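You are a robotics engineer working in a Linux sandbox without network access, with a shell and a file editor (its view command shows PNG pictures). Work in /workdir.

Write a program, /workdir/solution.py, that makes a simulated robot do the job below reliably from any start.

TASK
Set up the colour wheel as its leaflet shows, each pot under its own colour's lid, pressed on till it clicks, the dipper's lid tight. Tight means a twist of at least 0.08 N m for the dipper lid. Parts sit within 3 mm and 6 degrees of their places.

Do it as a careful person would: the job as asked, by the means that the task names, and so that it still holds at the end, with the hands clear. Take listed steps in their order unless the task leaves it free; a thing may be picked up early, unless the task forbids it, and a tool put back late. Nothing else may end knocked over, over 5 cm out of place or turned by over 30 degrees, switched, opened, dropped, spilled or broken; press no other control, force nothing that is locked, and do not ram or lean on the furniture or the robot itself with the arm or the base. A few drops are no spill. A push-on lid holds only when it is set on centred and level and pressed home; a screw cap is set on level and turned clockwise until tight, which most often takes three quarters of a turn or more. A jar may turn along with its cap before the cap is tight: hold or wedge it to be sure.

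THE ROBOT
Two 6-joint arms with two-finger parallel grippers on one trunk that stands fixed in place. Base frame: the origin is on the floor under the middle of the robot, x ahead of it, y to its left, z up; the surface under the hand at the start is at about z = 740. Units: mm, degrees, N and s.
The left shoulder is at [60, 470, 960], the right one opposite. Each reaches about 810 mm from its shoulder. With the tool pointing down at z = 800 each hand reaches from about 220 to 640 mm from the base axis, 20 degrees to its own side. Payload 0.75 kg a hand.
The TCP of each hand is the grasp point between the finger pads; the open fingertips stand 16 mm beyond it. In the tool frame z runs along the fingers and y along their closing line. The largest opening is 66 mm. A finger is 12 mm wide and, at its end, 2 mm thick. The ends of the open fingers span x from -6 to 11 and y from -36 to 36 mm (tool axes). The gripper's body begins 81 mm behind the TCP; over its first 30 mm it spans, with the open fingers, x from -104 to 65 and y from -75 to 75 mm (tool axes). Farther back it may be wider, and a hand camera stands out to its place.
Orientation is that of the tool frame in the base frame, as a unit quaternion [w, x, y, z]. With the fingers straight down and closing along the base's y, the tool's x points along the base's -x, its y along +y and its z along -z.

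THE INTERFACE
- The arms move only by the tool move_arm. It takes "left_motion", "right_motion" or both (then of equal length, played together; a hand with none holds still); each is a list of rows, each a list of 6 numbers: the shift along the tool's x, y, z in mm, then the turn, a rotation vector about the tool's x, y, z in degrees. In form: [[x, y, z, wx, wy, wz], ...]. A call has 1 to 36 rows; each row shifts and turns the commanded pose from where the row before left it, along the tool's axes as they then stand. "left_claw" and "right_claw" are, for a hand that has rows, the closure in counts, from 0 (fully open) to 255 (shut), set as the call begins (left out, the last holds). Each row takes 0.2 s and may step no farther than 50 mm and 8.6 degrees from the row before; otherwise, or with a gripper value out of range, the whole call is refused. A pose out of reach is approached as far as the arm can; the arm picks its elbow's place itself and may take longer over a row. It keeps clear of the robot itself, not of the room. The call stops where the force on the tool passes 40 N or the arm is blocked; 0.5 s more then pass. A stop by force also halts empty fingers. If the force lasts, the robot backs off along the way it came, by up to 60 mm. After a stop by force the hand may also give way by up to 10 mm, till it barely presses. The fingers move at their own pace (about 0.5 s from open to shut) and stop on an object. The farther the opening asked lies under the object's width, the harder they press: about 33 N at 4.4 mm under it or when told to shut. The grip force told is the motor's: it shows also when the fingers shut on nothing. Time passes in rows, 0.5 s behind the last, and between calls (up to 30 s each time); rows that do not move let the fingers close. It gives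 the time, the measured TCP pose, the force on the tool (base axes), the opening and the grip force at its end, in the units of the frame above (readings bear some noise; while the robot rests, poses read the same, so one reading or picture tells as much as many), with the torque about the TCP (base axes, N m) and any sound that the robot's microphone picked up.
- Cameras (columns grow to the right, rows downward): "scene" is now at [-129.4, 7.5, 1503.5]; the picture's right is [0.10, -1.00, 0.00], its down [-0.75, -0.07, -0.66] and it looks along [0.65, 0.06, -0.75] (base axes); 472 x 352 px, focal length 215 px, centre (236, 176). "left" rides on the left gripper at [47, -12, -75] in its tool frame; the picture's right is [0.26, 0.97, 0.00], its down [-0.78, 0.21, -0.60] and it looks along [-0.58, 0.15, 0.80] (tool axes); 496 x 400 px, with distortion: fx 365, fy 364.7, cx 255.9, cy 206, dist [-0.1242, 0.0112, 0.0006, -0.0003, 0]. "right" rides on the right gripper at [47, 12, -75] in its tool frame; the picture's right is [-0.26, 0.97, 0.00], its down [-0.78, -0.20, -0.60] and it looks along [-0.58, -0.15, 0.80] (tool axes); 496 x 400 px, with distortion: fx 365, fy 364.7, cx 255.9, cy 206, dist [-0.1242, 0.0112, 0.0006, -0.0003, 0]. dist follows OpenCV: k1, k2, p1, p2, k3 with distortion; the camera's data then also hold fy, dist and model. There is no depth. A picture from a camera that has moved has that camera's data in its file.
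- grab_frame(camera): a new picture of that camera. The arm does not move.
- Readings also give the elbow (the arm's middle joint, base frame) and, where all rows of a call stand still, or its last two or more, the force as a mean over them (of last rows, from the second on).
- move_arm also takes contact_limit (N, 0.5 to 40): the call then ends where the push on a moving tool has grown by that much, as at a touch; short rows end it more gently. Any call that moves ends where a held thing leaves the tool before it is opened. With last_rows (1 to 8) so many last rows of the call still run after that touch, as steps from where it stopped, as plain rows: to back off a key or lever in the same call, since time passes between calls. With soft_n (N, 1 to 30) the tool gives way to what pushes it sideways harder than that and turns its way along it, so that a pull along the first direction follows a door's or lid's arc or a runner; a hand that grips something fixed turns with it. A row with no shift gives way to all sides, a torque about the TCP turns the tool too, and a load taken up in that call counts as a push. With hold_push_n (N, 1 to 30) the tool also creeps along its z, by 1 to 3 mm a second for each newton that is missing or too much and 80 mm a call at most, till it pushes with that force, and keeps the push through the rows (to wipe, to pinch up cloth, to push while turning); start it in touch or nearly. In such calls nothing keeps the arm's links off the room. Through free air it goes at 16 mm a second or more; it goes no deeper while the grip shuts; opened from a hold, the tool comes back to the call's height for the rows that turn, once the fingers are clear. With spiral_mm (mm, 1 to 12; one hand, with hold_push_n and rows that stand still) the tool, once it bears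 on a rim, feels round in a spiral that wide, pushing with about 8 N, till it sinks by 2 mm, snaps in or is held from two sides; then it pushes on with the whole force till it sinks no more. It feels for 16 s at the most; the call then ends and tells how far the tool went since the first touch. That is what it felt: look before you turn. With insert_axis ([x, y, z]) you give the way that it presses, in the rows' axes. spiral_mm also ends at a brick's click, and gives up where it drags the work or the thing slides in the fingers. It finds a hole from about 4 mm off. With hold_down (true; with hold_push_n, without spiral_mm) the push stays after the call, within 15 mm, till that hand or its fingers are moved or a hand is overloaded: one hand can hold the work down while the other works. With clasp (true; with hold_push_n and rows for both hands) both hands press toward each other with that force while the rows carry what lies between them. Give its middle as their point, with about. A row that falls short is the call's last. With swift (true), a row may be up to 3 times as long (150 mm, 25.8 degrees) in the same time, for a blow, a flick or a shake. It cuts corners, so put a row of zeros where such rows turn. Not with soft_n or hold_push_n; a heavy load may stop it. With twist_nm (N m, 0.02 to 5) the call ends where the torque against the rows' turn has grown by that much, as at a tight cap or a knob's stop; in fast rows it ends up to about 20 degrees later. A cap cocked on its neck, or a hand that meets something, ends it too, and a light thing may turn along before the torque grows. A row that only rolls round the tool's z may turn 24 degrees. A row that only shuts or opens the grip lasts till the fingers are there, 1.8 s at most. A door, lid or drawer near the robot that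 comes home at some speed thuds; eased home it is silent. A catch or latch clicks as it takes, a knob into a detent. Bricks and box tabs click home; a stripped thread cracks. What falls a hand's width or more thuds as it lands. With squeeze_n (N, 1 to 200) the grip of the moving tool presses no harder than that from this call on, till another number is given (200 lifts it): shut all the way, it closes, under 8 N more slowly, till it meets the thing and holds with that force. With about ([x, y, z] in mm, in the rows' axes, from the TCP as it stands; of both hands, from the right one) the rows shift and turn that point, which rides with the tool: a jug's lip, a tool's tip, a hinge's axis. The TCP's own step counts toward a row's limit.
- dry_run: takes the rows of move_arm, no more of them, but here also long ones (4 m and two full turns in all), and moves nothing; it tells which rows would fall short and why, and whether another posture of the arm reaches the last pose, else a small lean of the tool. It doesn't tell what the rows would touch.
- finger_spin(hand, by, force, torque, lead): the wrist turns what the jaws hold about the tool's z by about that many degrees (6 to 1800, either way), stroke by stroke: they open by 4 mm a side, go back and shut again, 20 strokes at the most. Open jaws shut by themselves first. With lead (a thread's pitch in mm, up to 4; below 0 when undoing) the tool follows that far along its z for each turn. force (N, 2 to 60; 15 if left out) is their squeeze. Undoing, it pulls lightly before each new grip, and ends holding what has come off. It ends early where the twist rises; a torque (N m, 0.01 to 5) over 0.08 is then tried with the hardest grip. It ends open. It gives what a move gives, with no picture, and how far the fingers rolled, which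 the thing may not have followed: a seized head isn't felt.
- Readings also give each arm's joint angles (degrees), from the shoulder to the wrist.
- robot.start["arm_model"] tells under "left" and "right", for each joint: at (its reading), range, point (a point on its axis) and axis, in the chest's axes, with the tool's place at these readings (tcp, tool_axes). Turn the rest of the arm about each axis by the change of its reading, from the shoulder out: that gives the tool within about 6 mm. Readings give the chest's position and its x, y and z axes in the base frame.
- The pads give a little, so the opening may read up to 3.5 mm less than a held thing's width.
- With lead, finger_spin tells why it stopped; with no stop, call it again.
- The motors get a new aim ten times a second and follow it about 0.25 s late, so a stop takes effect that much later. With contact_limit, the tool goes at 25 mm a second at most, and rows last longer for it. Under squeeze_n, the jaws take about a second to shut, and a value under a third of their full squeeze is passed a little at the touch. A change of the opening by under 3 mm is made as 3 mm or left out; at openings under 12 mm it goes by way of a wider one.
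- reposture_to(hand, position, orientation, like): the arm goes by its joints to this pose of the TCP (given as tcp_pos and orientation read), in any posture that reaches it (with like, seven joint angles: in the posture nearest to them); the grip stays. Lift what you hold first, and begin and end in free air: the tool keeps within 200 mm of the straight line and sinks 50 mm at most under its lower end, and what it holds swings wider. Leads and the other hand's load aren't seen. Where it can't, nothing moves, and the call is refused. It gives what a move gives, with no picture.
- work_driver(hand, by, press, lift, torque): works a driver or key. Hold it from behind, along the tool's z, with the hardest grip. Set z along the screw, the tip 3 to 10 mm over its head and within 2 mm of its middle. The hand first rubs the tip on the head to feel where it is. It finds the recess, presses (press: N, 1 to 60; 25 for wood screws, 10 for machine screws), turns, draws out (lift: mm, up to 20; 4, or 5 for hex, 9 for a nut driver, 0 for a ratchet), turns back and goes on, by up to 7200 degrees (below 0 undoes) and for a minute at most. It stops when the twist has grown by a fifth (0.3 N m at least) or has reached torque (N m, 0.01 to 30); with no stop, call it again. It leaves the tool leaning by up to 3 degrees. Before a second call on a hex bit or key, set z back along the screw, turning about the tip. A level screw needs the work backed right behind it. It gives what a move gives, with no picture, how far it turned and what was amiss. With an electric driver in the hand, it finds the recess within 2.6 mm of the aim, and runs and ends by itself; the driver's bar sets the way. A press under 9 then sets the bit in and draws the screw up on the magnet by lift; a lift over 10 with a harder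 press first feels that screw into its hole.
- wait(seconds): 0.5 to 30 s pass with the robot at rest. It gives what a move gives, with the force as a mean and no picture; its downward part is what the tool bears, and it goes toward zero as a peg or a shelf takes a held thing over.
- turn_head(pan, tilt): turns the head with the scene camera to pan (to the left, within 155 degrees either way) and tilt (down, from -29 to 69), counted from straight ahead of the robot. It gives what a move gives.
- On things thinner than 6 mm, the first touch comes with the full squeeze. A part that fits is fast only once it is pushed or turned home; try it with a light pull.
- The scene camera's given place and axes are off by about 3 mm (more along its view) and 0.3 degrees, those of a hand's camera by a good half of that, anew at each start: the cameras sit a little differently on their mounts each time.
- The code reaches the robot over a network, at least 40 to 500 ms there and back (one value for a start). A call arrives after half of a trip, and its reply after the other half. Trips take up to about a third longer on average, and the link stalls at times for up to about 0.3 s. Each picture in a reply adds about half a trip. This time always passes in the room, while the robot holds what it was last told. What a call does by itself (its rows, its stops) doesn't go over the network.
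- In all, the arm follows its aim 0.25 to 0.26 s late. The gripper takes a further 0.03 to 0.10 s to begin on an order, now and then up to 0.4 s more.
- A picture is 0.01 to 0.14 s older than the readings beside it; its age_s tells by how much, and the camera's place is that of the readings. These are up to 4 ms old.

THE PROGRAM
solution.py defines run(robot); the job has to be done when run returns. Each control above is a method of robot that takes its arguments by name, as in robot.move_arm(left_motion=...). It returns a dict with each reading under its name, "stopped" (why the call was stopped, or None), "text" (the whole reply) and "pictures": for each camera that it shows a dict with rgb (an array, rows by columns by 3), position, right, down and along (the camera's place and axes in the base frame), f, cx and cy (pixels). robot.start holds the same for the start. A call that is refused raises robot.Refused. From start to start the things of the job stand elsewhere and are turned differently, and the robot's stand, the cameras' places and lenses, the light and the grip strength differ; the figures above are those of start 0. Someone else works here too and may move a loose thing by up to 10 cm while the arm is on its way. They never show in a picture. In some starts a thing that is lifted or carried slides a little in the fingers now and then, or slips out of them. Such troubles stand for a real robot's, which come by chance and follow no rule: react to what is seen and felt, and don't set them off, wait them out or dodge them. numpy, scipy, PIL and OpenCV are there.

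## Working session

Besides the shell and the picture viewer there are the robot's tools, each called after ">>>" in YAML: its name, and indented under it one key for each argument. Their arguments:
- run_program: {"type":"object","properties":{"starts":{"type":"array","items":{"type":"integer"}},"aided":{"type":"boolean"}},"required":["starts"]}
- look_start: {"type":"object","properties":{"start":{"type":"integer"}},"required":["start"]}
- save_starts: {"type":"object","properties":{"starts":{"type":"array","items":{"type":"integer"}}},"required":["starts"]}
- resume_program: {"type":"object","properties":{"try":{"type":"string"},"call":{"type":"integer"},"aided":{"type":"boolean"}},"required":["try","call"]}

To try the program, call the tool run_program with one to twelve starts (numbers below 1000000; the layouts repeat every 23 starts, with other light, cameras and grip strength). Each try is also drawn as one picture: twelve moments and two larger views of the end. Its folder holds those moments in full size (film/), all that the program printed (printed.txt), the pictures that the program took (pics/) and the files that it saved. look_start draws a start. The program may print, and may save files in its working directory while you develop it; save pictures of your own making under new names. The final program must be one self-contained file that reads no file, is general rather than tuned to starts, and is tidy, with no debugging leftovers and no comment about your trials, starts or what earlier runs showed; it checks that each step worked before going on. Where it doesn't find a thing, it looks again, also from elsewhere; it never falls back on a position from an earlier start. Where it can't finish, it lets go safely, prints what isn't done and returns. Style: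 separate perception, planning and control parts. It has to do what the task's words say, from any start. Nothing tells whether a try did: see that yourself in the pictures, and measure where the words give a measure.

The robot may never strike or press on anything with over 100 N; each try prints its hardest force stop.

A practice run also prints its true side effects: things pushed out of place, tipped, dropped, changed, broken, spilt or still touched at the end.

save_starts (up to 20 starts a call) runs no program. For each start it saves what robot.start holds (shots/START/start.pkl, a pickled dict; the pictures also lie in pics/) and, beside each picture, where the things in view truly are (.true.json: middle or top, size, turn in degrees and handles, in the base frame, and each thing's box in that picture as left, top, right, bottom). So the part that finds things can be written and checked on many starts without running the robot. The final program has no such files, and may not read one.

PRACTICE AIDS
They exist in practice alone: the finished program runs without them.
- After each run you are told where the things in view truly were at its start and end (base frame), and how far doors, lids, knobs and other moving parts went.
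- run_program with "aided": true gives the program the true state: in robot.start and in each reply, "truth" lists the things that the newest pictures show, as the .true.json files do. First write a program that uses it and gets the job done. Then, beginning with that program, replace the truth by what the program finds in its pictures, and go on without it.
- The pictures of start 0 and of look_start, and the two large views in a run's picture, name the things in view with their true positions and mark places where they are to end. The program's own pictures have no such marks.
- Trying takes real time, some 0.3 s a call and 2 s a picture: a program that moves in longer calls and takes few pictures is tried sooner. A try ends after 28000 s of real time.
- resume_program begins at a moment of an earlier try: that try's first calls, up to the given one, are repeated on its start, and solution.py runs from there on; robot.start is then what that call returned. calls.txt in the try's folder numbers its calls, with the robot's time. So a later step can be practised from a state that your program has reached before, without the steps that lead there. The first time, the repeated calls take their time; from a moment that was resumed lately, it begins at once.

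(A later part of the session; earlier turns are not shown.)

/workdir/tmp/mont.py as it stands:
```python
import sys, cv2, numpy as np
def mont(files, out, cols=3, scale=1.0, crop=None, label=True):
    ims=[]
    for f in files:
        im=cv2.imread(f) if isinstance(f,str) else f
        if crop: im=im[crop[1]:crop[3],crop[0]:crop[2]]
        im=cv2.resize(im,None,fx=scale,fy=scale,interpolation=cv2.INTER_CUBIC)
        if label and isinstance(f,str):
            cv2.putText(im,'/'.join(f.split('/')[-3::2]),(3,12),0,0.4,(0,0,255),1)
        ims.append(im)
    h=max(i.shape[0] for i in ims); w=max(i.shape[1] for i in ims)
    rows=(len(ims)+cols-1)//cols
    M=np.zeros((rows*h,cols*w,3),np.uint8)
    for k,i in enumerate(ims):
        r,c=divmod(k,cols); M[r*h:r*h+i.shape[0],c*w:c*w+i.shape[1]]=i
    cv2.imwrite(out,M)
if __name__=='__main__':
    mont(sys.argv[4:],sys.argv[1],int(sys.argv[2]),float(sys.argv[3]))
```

View /workdir/tmp/a.png

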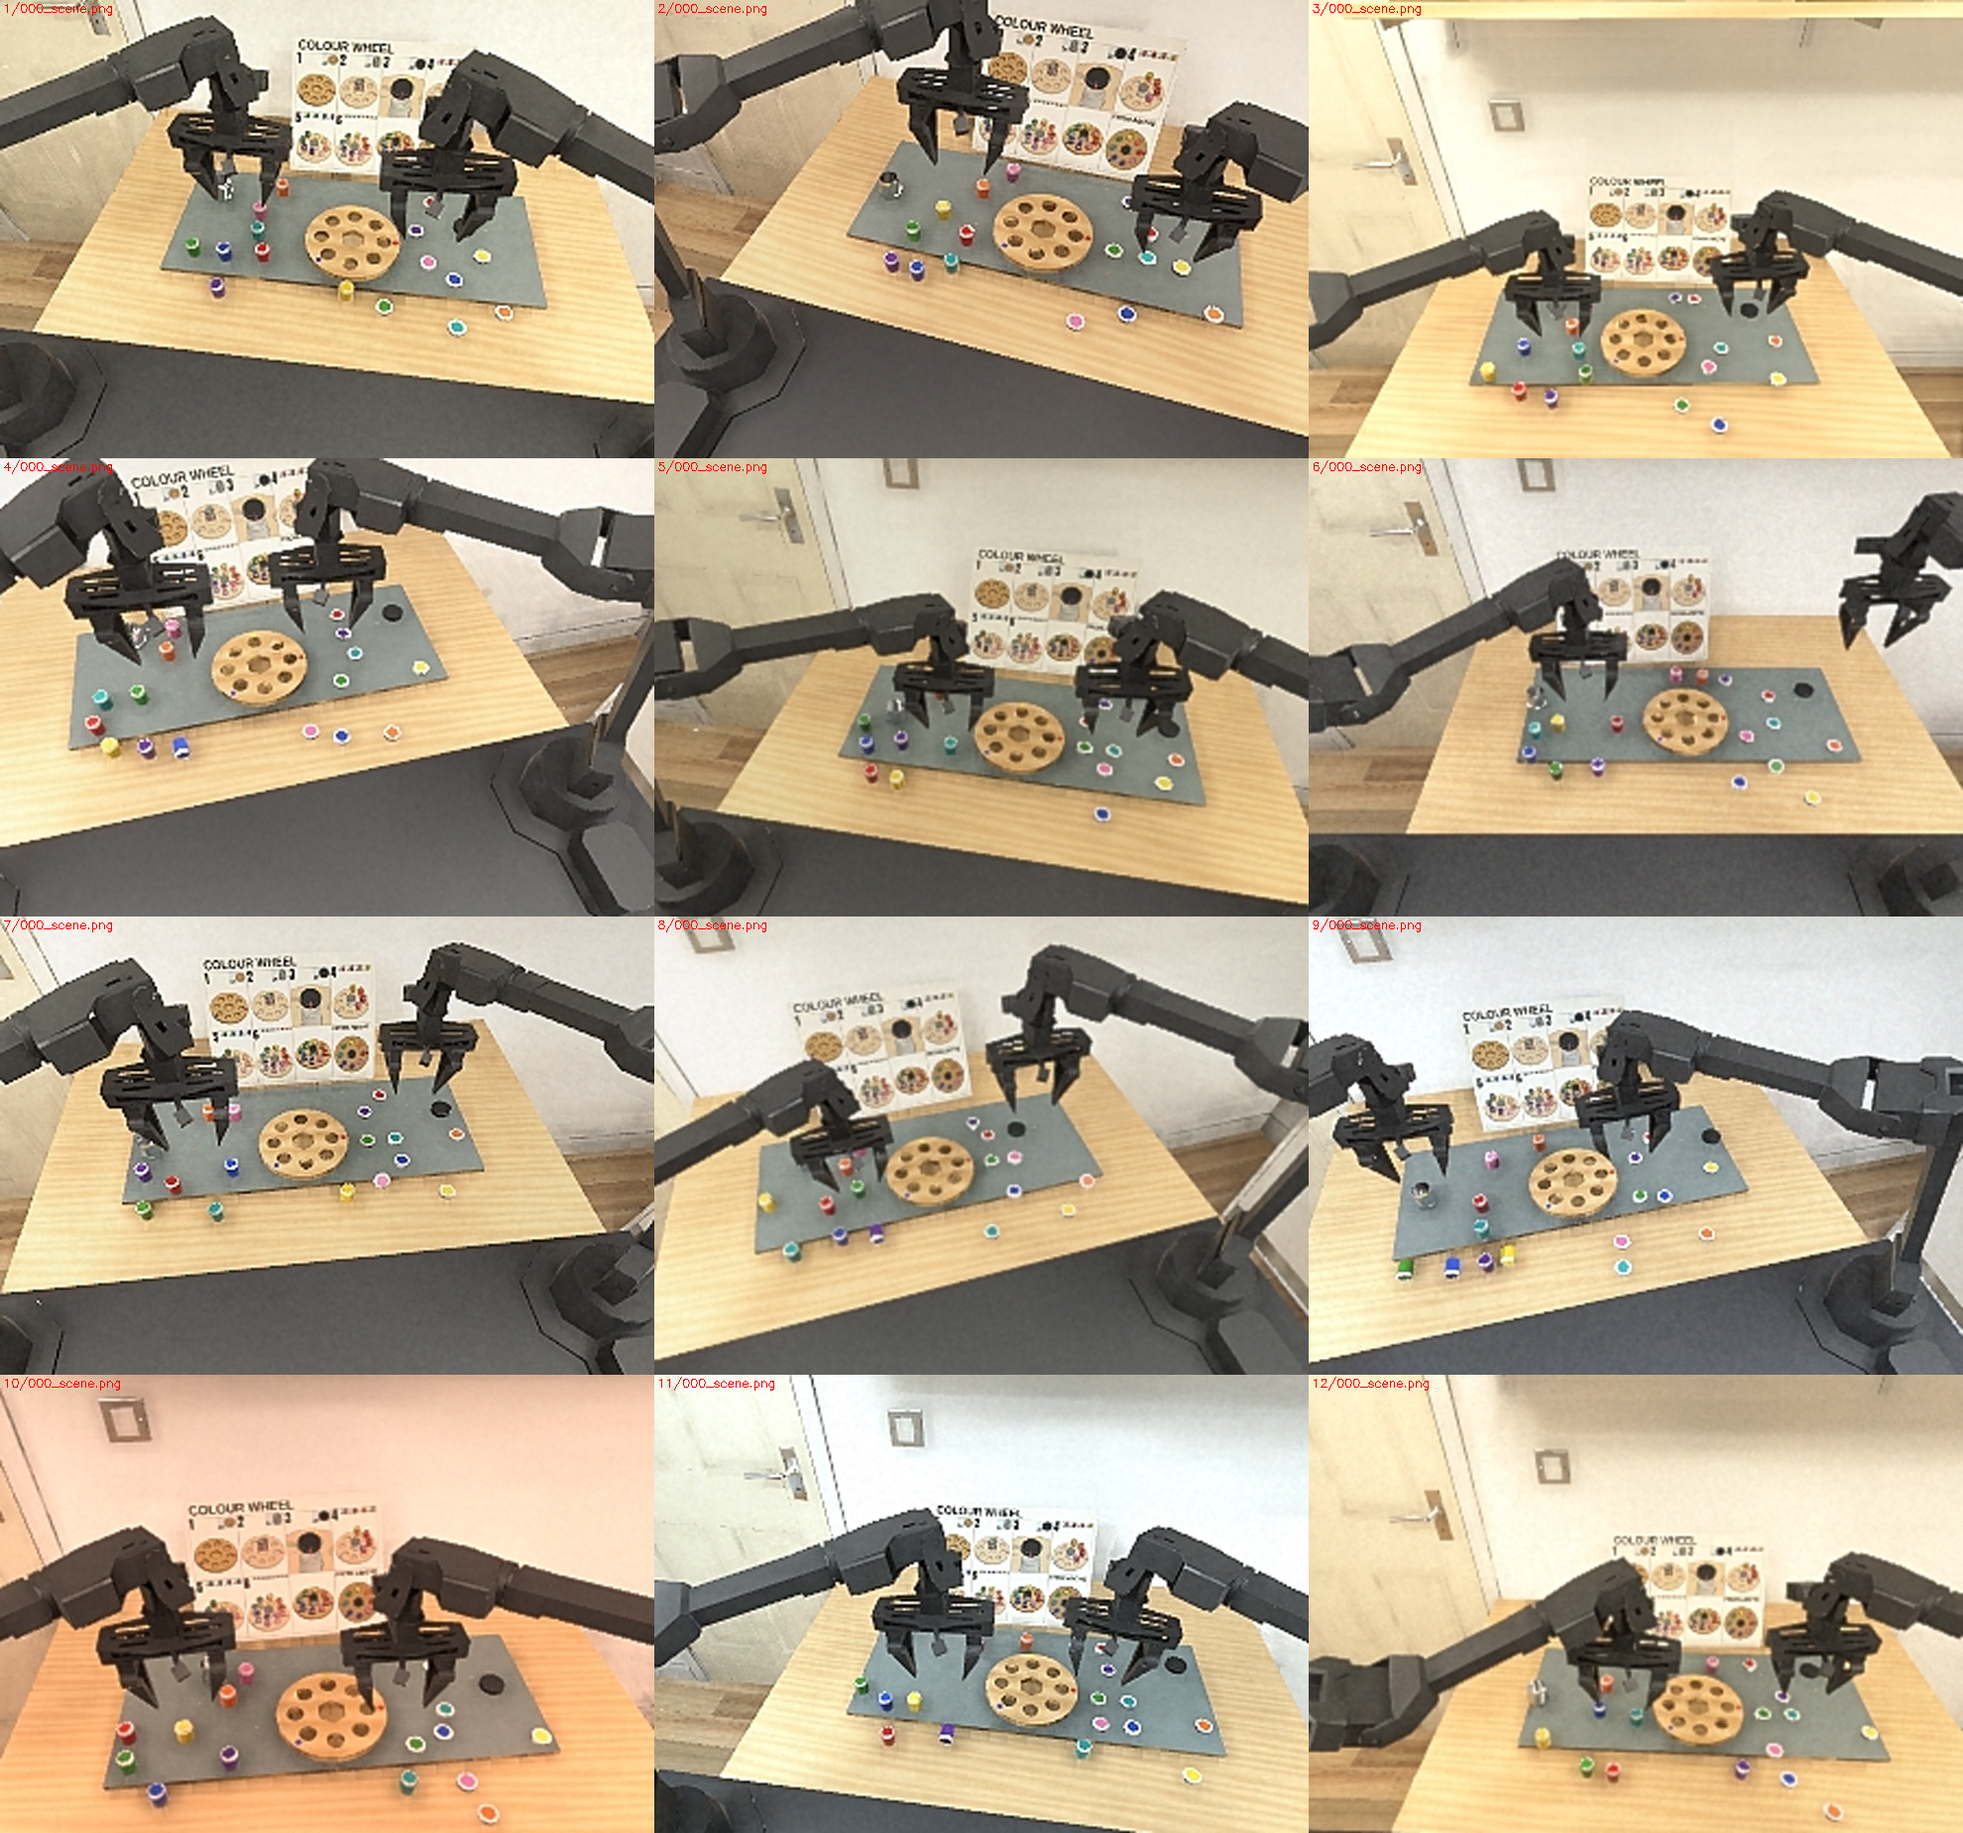

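View /workdir/tmp/b.png

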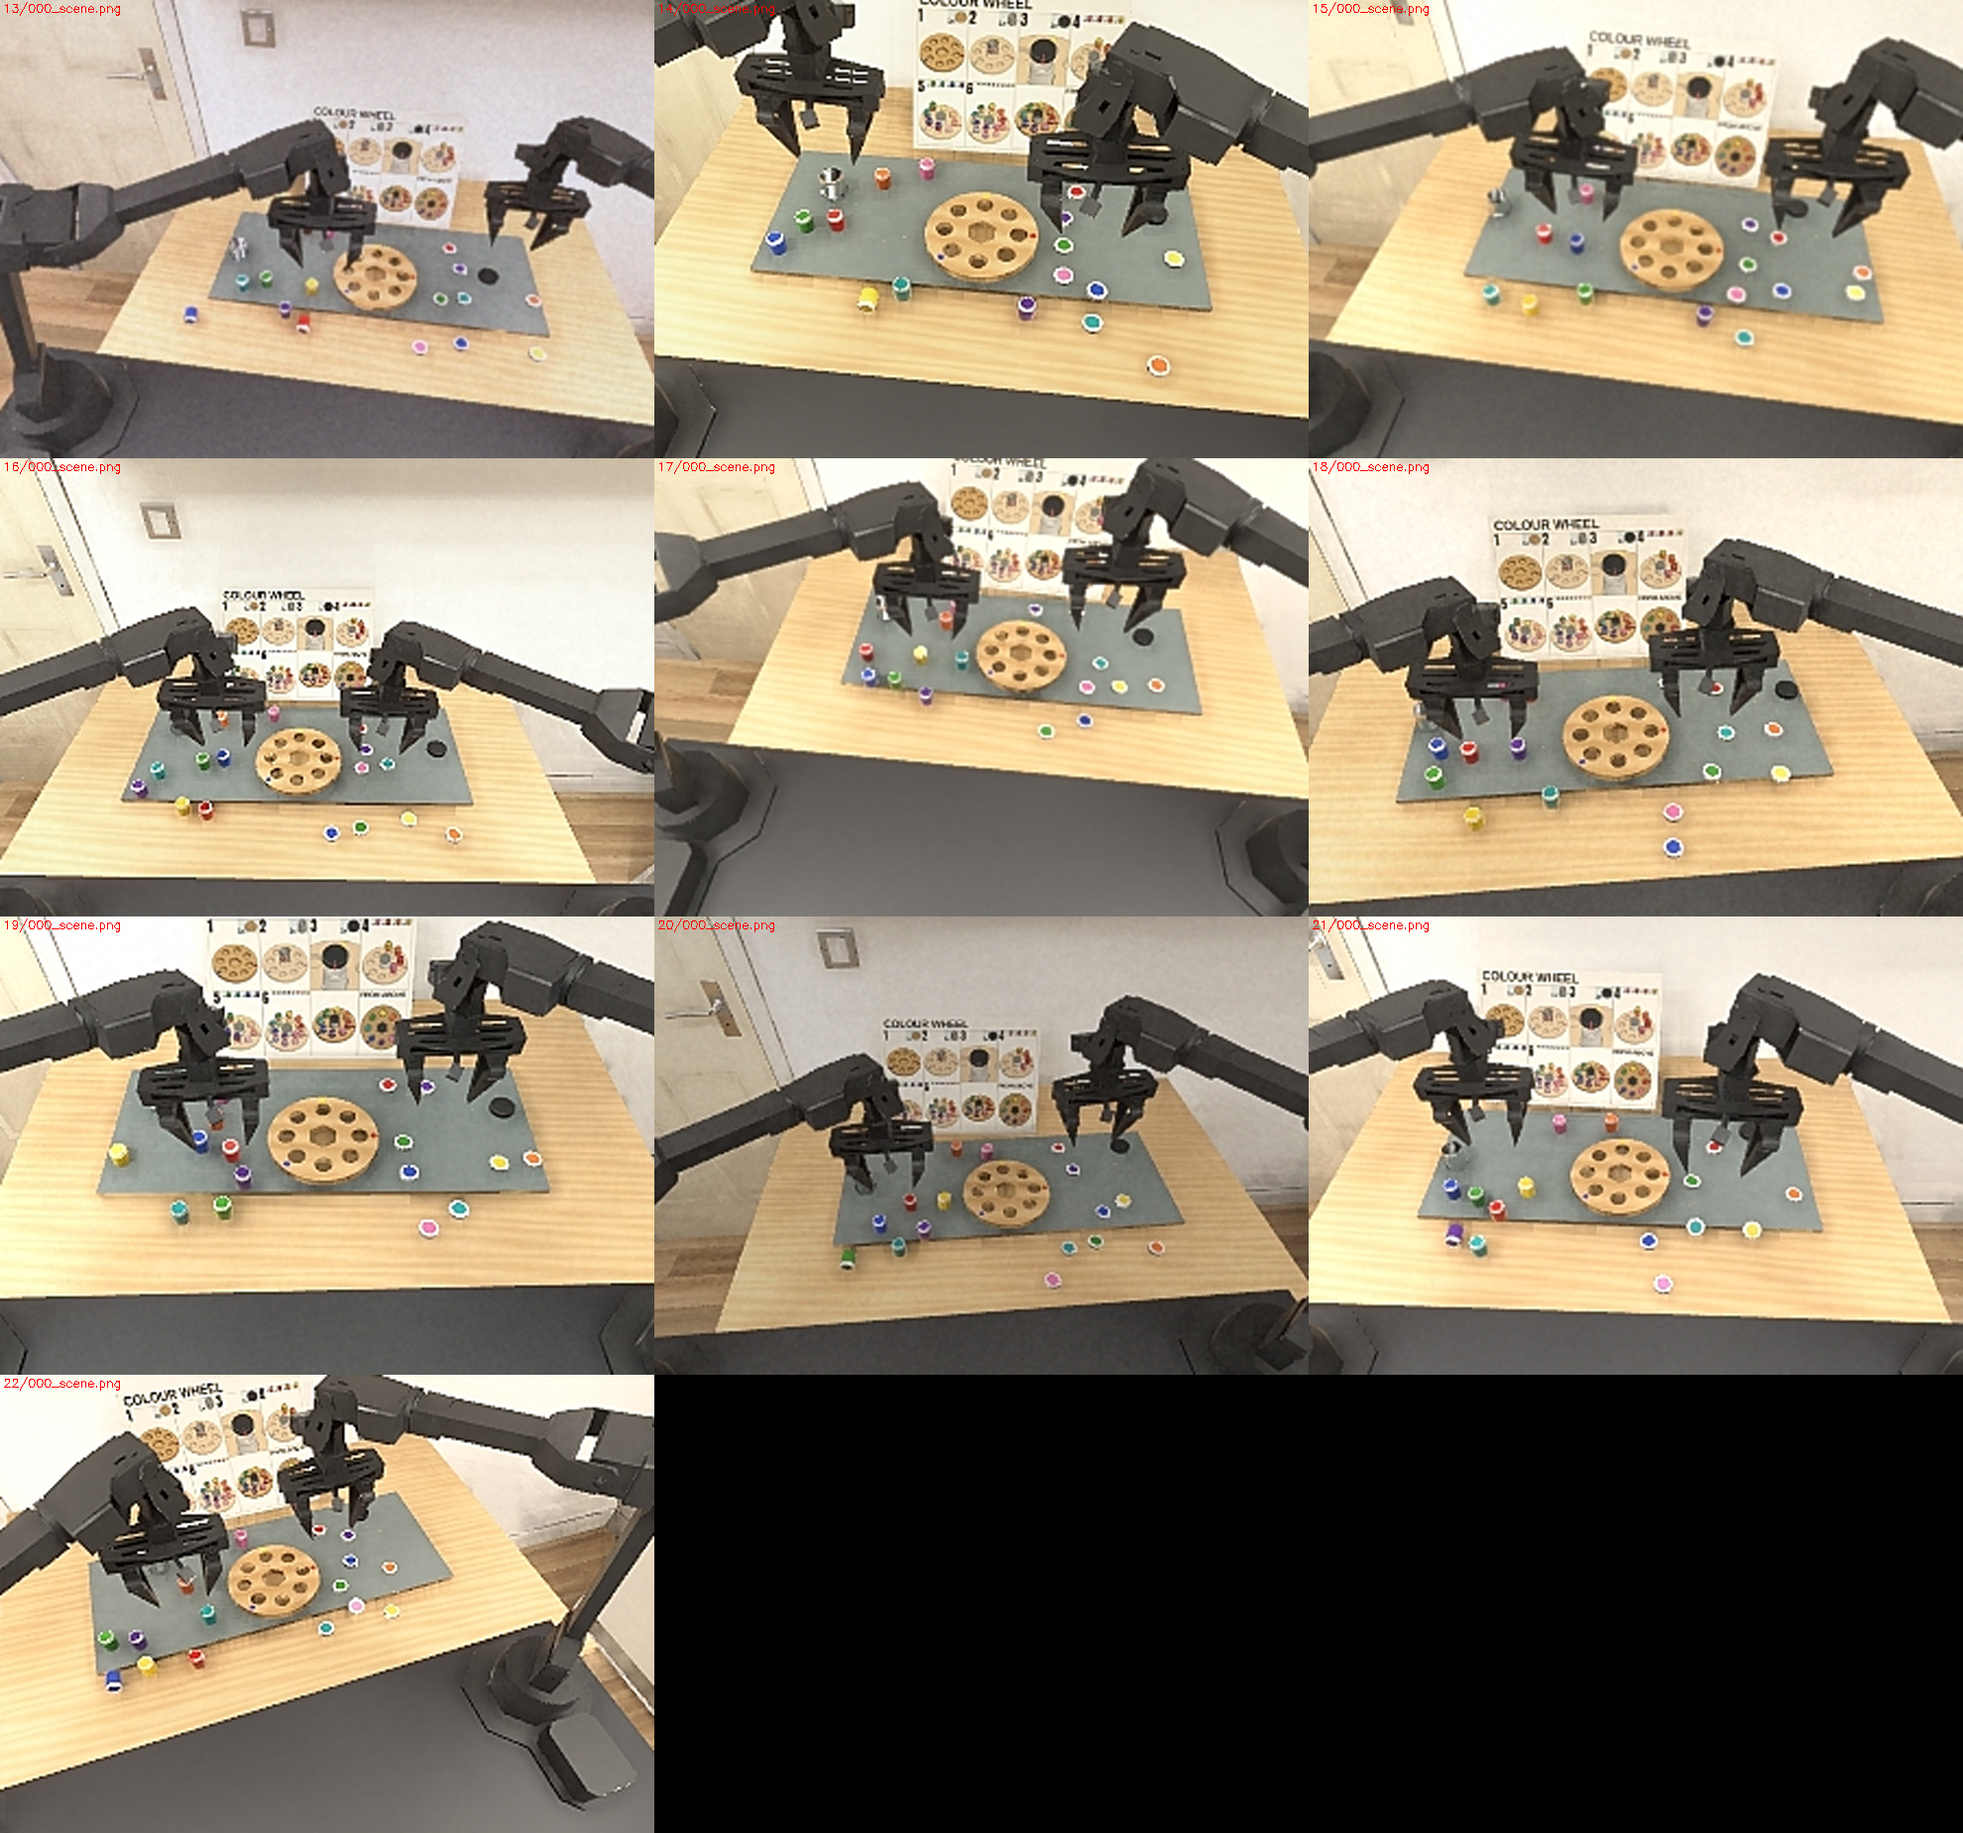

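```bash
cd /workdir; cat > solution.py <<'E'
import numpy as np, pickle, os, time, sys
from scipy.spatial.transform import Rotation as Rot
def pose(r,h):
    q=r[h+'_orientation']; return np.array(r[h+'_tcp_pos'],float), Rot.from_quat([q[1],q[2],q[3],q[0]]).as_matrix()
DOWN=np.diag([-1.,1,-1])
def rows(p0,R0,p1,R1,step=30,ang=7):
    rv=Rot.from_matrix(R0.T@R1).as_rotvec()
    n=int(max(1,np.ceil(np.linalg.norm(p1-p0)/step),np.ceil(np.degrees(np.linalg.norm(rv))/ang)))
    out=[];R=R0
    for i in range(n):
        out.append(list(R.T@(p1-p0)/n)+list(np.degrees(rv)/n)); R=R@Rot.from_rotvec(rv/n).as_matrix()
    return [[float(x) for x in r] for r in out]
def run(robot):
    print(os.getcwd(), os.listdir('.'), os.path.exists('/workdir/tmp'), [m for m in dir(robot) if not m.startswith('__')])
    log=[]
    cmd={h:pose(robot.start,h) for h in ('left','right')}
    def go(h,p,R,**k):
        p=np.array(p,float)
        t=time.time()
        r=robot.move_arm(**{h+'_motion':rows(*cmd[h],p,R)},**k); cmd[h]=(p,R)
        pm,Rm=pose(r,h)
        print(h,p,'err',np.round(pm-p,1),np.round(np.degrees(Rot.from_matrix(Rm@R.T).as_rotvec()),2),list(r.get('pictures',{})),'t',r['t'],'real',round(time.time()-t,1))
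        return r
    def grab(c):
        t=time.time()
        r=robot.grab_frame(camera=c); print('grab',list(r.keys()),round(time.time()-t,1)); return r
    r=go('right',[300,-300,1000],DOWN)
    print(r['text'])
    Ry=lambda a:Rot.from_euler('y',a,degrees=True).as_matrix()
    Rz=lambda a:Rot.from_euler('z',a,degrees=True).as_matrix()
    for y,z in ((130,930),(-10,930),(130,840),(-10,840)):
        r=go('left',[600,y,z],Rz(-10)@Ry(-45)@DOWN)
        g=grab('left')
    print(g['text'])
    r=go('left',[500,60,900],DOWN)
    r=go('left',[480,60,850],DOWN); g=grab('left')
    r=go('left',[480,60,810],DOWN); g=grab('left')
    r=go('left',[450,260,850],DOWN); g=grab('left')
    r=go('left',[450,260,810],DOWN); g=grab('left')
    r=go('left',[620,360,860],DOWN); g=grab('left')
    r=go('left',[639,360,825],DOWN); g=grab('left')
    r=go('right',[433,-156,800],DOWN); g=grab('right')
    r=go('right',[620,-220,800],DOWN); g=grab('right')
    print(r.get('truth'))
E
```

```text
(no output)
```

>>> run_program:
  starts: [0]
  aided: true

```text
start 0: the program ran to its end; ended at 26 s after 26 calls; force stops 0; side effects: none; picture: runs/004_start0/film.png
truly, at the start (base frame, mm): colour wheel disc middle [510.0, 60.0, 760.0], turned -90.0 degrees; yellow paint pot middle [450.0, 260.0, 769.0], turned -123.0 degrees; orange paint pot middle [628.0, 281.0, 769.0], turned -147.0 degrees; red paint pot middle [454.0, 404.0, 769.0], turned -104.0 degrees; pink paint pot middle [653.0, 107.0, 769.0], turned -71.0 degrees; purple paint pot middle [399.0, 198.0, 769.0], turned -167.0 degrees; blue paint pot middle [400.0, 396.0, 769.0], turned 170.0 degrees; teal paint pot middle [438.0, 317.0, 769.0], turned 11.0 degrees; green paint pot middle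 [344.0, 302.0, 757.0], turned 43.0 degrees; water dipper middle [639.0, 360.0, 777.0], turned 64.0 degrees; yellow pot lid middle [326.0, -266.0, 745.0], turned -18.0 degrees; orange pot lid middle [443.0, -296.0, 757.0], turned 68.0 degrees; red pot lid middle [645.0, -132.0, 757.0], turned -36.0 degrees; pink pot lid middle [388.0, -81.0, 753.0], turned 71.0 degrees; purple pot lid middle [542.0, -81.0, 757.0], turned 103.0 degrees; blue pot lid middle [433.0, -156.0, 757.0], turned -90.0 degrees
truly, at the end (base frame, mm): colour wheel disc middle [510.0, 60.0, 760.0], turned -90.0 degrees; yellow paint pot middle [450.0, 260.0, 769.0], turned -123.0 degrees; orange paint pot middle [628.0, 281.0, 769.0], turned -147.0 degrees; red paint pot middle [454.0, 404.0, 769.0], turned -104.0 degrees; pink paint pot middle [646.0, 159.0, 769.0], turned -74.0 degrees; purple paint pot middle [399.0, 198.0, 769.0], turned -167.0 degrees; blue paint pot middle [400.0, 396.0, 769.0], turned 170.0 degrees; teal paint pot middle [438.0, 317.0, 769.0], turned 11.0 degrees; green paint pot middle [344.0, 302.0, 757.0], turned 43.0 degrees; water dipper middle [639.0, 360.0, 777.0], turned 64.0 degrees; yellow pot lid middle [326.0, -266.0, 745.0], turned -18.0 degrees; orange pot lid middle [443.0, -296.0, 757.0], turned 68.0 degrees; red pot lid middle [645.0, -132.0, 757.0], turned -36.0 degrees; pink pot lid middle [388.0, -81.0, 753.0], turned 71.0 degrees; purple pot lid middle [542.0, -81.0, 757.0], turned 103.0 degrees; blue pot lid middle [433.0, -156.0, 757.0], turned -90.0 degrees
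'text', 'taken', 'truth', 'pictures'] 0.5
right [ 620. -220.  800.] err [-15.7   8.2   1.3] [ 0.46  0.34 -0.34] [] t 25.6 real 1.5
grab ['stopped', 'text', 'taken', 'truth', 'pictures'] 0.6
[{'name': 'colour wheel disc', 'centre': [510.0, 60.0, 760.0], 'size': [202.0, 202.0, 17.0], 'yaw': -90.0, 'tilt': 0, 'foot_top_z': [752.0, 769.0]}, {'name': 'yellow paint pot', 'centre': [450.0, 260.0, 769.0], 'size': [30.0, 30.0, 34.0], 'yaw': -123.0, 'tilt': 0, 'foot_top_z': [752.0, 786.0]}, {'name': 'orange paint pot', 'centre': [628.0, 281.0, 769.0], 'size': [30.0, 30.0, 34.0], 'yaw': -147.0, 'tilt': 0, 'foot_top_z': [752.0, 786.0]}, {'name': 'red paint pot', 'centre': [454.0, 404.0, 769.0], 'size': [30.0, 30.0, 34.0], 'yaw': -104.0, 'tilt': 0, 'foot_top_z': [752.0, 786.0]}, {'name': 'pink paint pot', 'centre': [646.0, 159.0, 769.0], 'size': [30.0, 30.0, 34.0], 'yaw': -74.0, 'tilt': 0, 'foot_top_z': [752.0, 786.0]}, {'name': 'purple paint pot', 'centre': [399.0, 198.0, 769.0], 'size': [30.0, 30.0, 34.0], 'yaw': -167.0, 'tilt': 0, 'foot_top_z': [752.0, 786.0]}, {'name': 'blue paint pot', 'centre': [400.0, 396.0, 769.0], 'size': [30.0, 30.0, 34.0], 'yaw': 170.0, 'tilt': 0, 'foot_top_z': [752.0, 786.0]}, {'name': 'teal paint pot', 'centre': [438.0, 317.0, 769.0], 'size': [30.0, 30.0, 34.0], 'yaw': 11.0, 'tilt': 0, 'foot_top_z': [752.0, 786.0]}, {'name': 'green paint pot', 'centre': [344.0, 302.0, 757.0], 'size': [30.0, 30.0, 34.0], 'yaw': 43.0, 'tilt': 0, 'foot_top_z': [740.0, 774.0]}, {'name': 'water dipper', 'centre': [639.0, 360.0, 777.0], 'size': [46.0, 53.0, 49.0], 'yaw': 64.0, 'tilt': 0, 'foot_top_z': [752.0, 801.0]}, {'name': 'yellow pot lid', 'centre': [326.0, -266.0, 745.0], 'size': [33.0, 33.0, 10.0], 'yaw': -18.0, 'tilt': 0, 'foot_top_z': [740.0, 750.0]}, {'name': 'orange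 pot lid', 'centre': [443.0, -296.0, 757.0], 'size': [33.0, 33.0, 10.0], 'yaw': 68.0, 'tilt': 0, 'foot_top_z': [752.0, 762.0]}, {'name': 'red pot lid', 'centre': [645.0, -132.0, 757.0], 'size': [33.0, 33.0, 10.0], 'yaw': -36.0, 'tilt': 0, 'foot_top_z': [752.0, 762.0]}, {'name': 'pink pot lid', 'centre': [388.0, -81.0, 753.0], 'size': [33.0, 33.0, 10.0], 'yaw': 71.0, 'tilt': 35, 'foot_top_z': [737.0, 770.0]}, {'name': 'purple pot lid', 'centre': [542.0, -81.0, 757.0], 'size': [33.0, 33.0, 10.0], 'yaw': 103.0, 'tilt': 0, 'foot_top_z': [752.0, 762.0]}, {'name': 'blue pot lid', 'centre': [433.0, -156.0, 757.0], 'size': [33.0, 33.0, 10.0], 'yaw': -90.0, 'tilt': 0, 'foot_top_z': [752.0, 762.0]}]
```

```bash
cd /workdir; ls -R runs/004_start0; cut -c1-400 runs/004_start0/printed.txt; cut -c1-300 runs/004_start0/calls.txt
```

```text
runs/004_start0:
calls.txt
film
film.png
pics
printed.txt
solution.py

runs/004_start0/film:
00_0s.png
01_0s.png
02_5s.png
03_5s.png
04_10s.png
05_10s.png
06_17s.png
07_17s.png
08_24s.png
09_24s.png
10_26s.png
11_26s.png

runs/004_start0/pics:
000_left.json
000_left.png
000_right.json
000_right.png
000_scene.json
000_scene.png
004_left.json
004_left.png
006_left.json
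006_left.png
008_left.json
008_left.png
011_left.json
011_left.png
014_left.json
014_left.png
016_left.json
016_left.png
019_left.json
019_left.png
021_left.json
021_left.png
023_left.json
023_left.png
025_left.json
025_left.png
028_right.json
028_right.png
030_right.json
030_right.png
/workdir/runs/004_start0 ['.link', 'solution.py', 'printed.txt', 'pics'] True ['Refused', '_answer', '_n', 'start']
right [ 300. -300. 1000.] err [ 0.6  4.2 -1.2] [0.46 0.34 0.23] [] t 2.2 real 1.5
t: 2.2
left_tcp_pos: [319.4, 152.5, 1038.8]
left_orientation: [-0.007, 0.001, 1.0, 0.009]
left_force: [-0.9, 1.0, -0.4]
left_moment: [-0.02, -0.05, 0.01]
left_gripper_width: 66.1
left_gripper_force: 0.1
left_joint angles: [50.7, 10.7, 0.0, 80.2, 0.0, 90.3, 50.5]
left_elbow: [131.9, 381.2, 1243.9]
right_tcp_pos: [300.6, -295.8, 998.8]
right_orientation: [-0.003, -0.002, 1.0, 0.004]
right_force: [2.7, 3.1, 0.8]
right_moment: [-0.07, 0.02, -0.05]
right_gripper_width: 66.1
right_gripper_force: 0.1
right_joint angles: [35.6, -10.3, 0.0, 113.2, 0.5, 77.2, 35.2]
right_elbow: [64.1, -466.9, 1265.9]
right joints allow a turn about the tool's z of: [140.0, -210.0]
chest position: [0.1, -0.0, 960.0]
chest axes: [[1.0, 0.0, 0.0], [0.0, 1.0, 0.0], [0.0, 0.0, 1.0]]
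head pan, tilt: [5.5, 49.0]
left [600. 130. 930.] err [-3.  -1.6 -1.6] [-0.13  0.79 -0.02] [] t 5.1 real 1.7
grab ['stopped', 'text', 'taken', 'truth', 'pictures'] 0.6
left [600. -10. 930.] err [-1.  16.7 -0.3] [-0.14  0.43  0.24] [] t 6.9 real 1.1
grab ['stopped', 'text', 'taken', 'truth', 'pictures'] 0.5
left [600. 130. 840.] err [ -3.8  15.7 -15.6] [0.29 1.26 0.27] [] t 8.8 real 1.8
grab ['stopped', 'text', 'taken', 'truth', 'pictures'] 0.6
left [600. -10. 840.] err [-1.9 17.2 -1.7] [-0.1   0.42  0.13] [] t 10.5 real 1.0
grab ['stopped', 'text', 'taken', 'truth', 'pictures'] 0.7
taken
left [500.  60. 900.] err [-2.4 15.8  0.7] [ 0.   -0.11 -0.46] [] t 12.6 real 1.2
left [480.  60. 850.] err [ -0.7  20.4 -11.4] [0.8  1.03 0.  ] [] t 13.5 real 0.6
grab ['stopped', 'text', 'taken', 'truth', 'pictures'] 0.5
left [480.  60. 810.] err [ 2.3 17.   5.6] [-0.34 -0.34  0.  ] [] t 14.6 real 0.6
grab ['stopped', 'text', 'taken', 'truth', 'pictures'] 0.5
left [450. 260. 850.] err [-1.8 15.8 -7.1] [-0.11  0.8   0.23] [] t 16.6 real 1.2
grab ['stopped', 'text', 'taken', 'truth', 'pictures'] 0.5
left [450. 260. 810.] err [ 1.7 14.   3.6] [-0.8  -0.46  0.23] [] t 17.7 real 0.6
grab ['stopped', 'text', 'taken', 'truth', 'pictures'] 0.4
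left [620. 360. 860.] err [-6.8 14.6 -1.4] [-0.8   0.46  0.23] [] t 19.8 real 1.4
grab ['stopped', 'text', 'taken', 'truth', 'pictures'] 0.5
left [639. 360. 825.] err [-5.2 14.2 -3.3] [-0.8   0.57 -0.11] [] t 20.9 real 0.7
grab ['stopped', 'text', 'taken', 'truth', 'pictures'] 0.4
right [ 433. -156.  800.] err [-1.7 -1.1  2.7] [0.23 0.34 0.11] [] t 23.5 real 1.8
grab ['stopped', 'text', 'taken', 'truth', 'pictures'] 0.5
right [ 620. -220.  800.] err [-15.7   8.2   1.3] [ 0.46  0.34 -0.34] [] t 25.6 real 1.5
grab ['stopped', 'text', 'taken', 'truth', 'pictures'] 0.6
[{'name': 'colour wheel disc', 'centre': [510.0, 60.0, 760.0], 'size': [202.0, 202.0, 17.0], 'yaw': -90.0, 'tilt': 0, 'foot_top_z': [752.0, 769.0]}, {'name': 'yellow paint pot', 'centre': [450.0, 260.0, 769.0], 'size': [30.0, 30.0, 34.0], 'yaw': -123.0, 'tilt': 0, 'foot_top_z': [752.0, 786.0]}, {'name': 'orange paint pot', 'centre': [628.0, 281.0, 769.0], 'size': [30.0, 30.0, 34.0], 'yaw': -147.0,
1 2.2 s move_arm
2 5.1 s move_arm
3 5.2 s grab_frame
4 6.9 s move_arm
5 6.9 s grab_frame
6 8.8 s move_arm
7 8.9 s grab_frame
8 10.5 s move_arm
9 10.6 s grab_frame
10 12.6 s move_arm
11 13.5 s move_arm
12 13.6 s grab_frame
13 14.6 s move_arm
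14 14.6 s grab_frame
15 16.6 s move_arm
16 16.7 s grab_frame
17 17.7 s move_arm
18 17.7 s grab_frame
19 19.8 s move_arm
20 19.9 s grab_frame
21 20.9 s move_arm
22 20.9 s grab_frame
23 23.5 s move_arm
24 23.6 s grab_frame
25 25.6 s move_arm
26 25.6 s grab_frame
```

View /workdir/runs/004_start0/film.png

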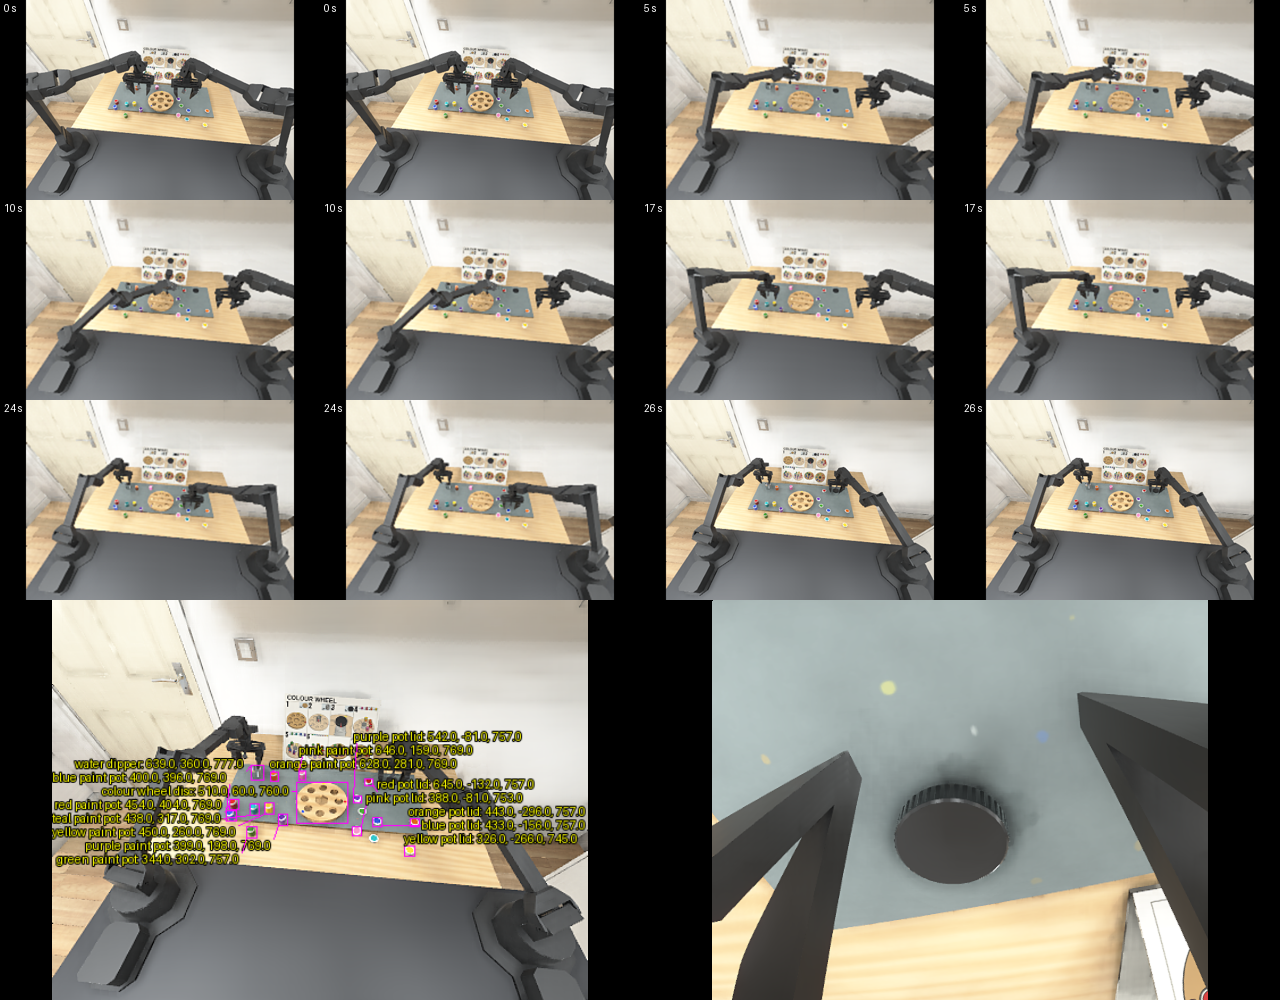

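```bash
cd /workdir; python3 -c "
import sys,cv2; sys.path.insert(0,'tmp')
from mont import mont
mont([cv2.imread(f'runs/004_start0/pics/{i:03d}_left.png')[::-1,::-1] for i in (4,6,8,11)],'tmp/a.png',2,2)
mont([f'runs/004_start0/pics/{i:03d}_left.png' for i in (14,16,19,21,23,25)]+[f'runs/004_start0/pics/{i:03d}_right.png' for i in (28,30)],'tmp/b.png',3,1.3)
"
```

```text
(no output)
```

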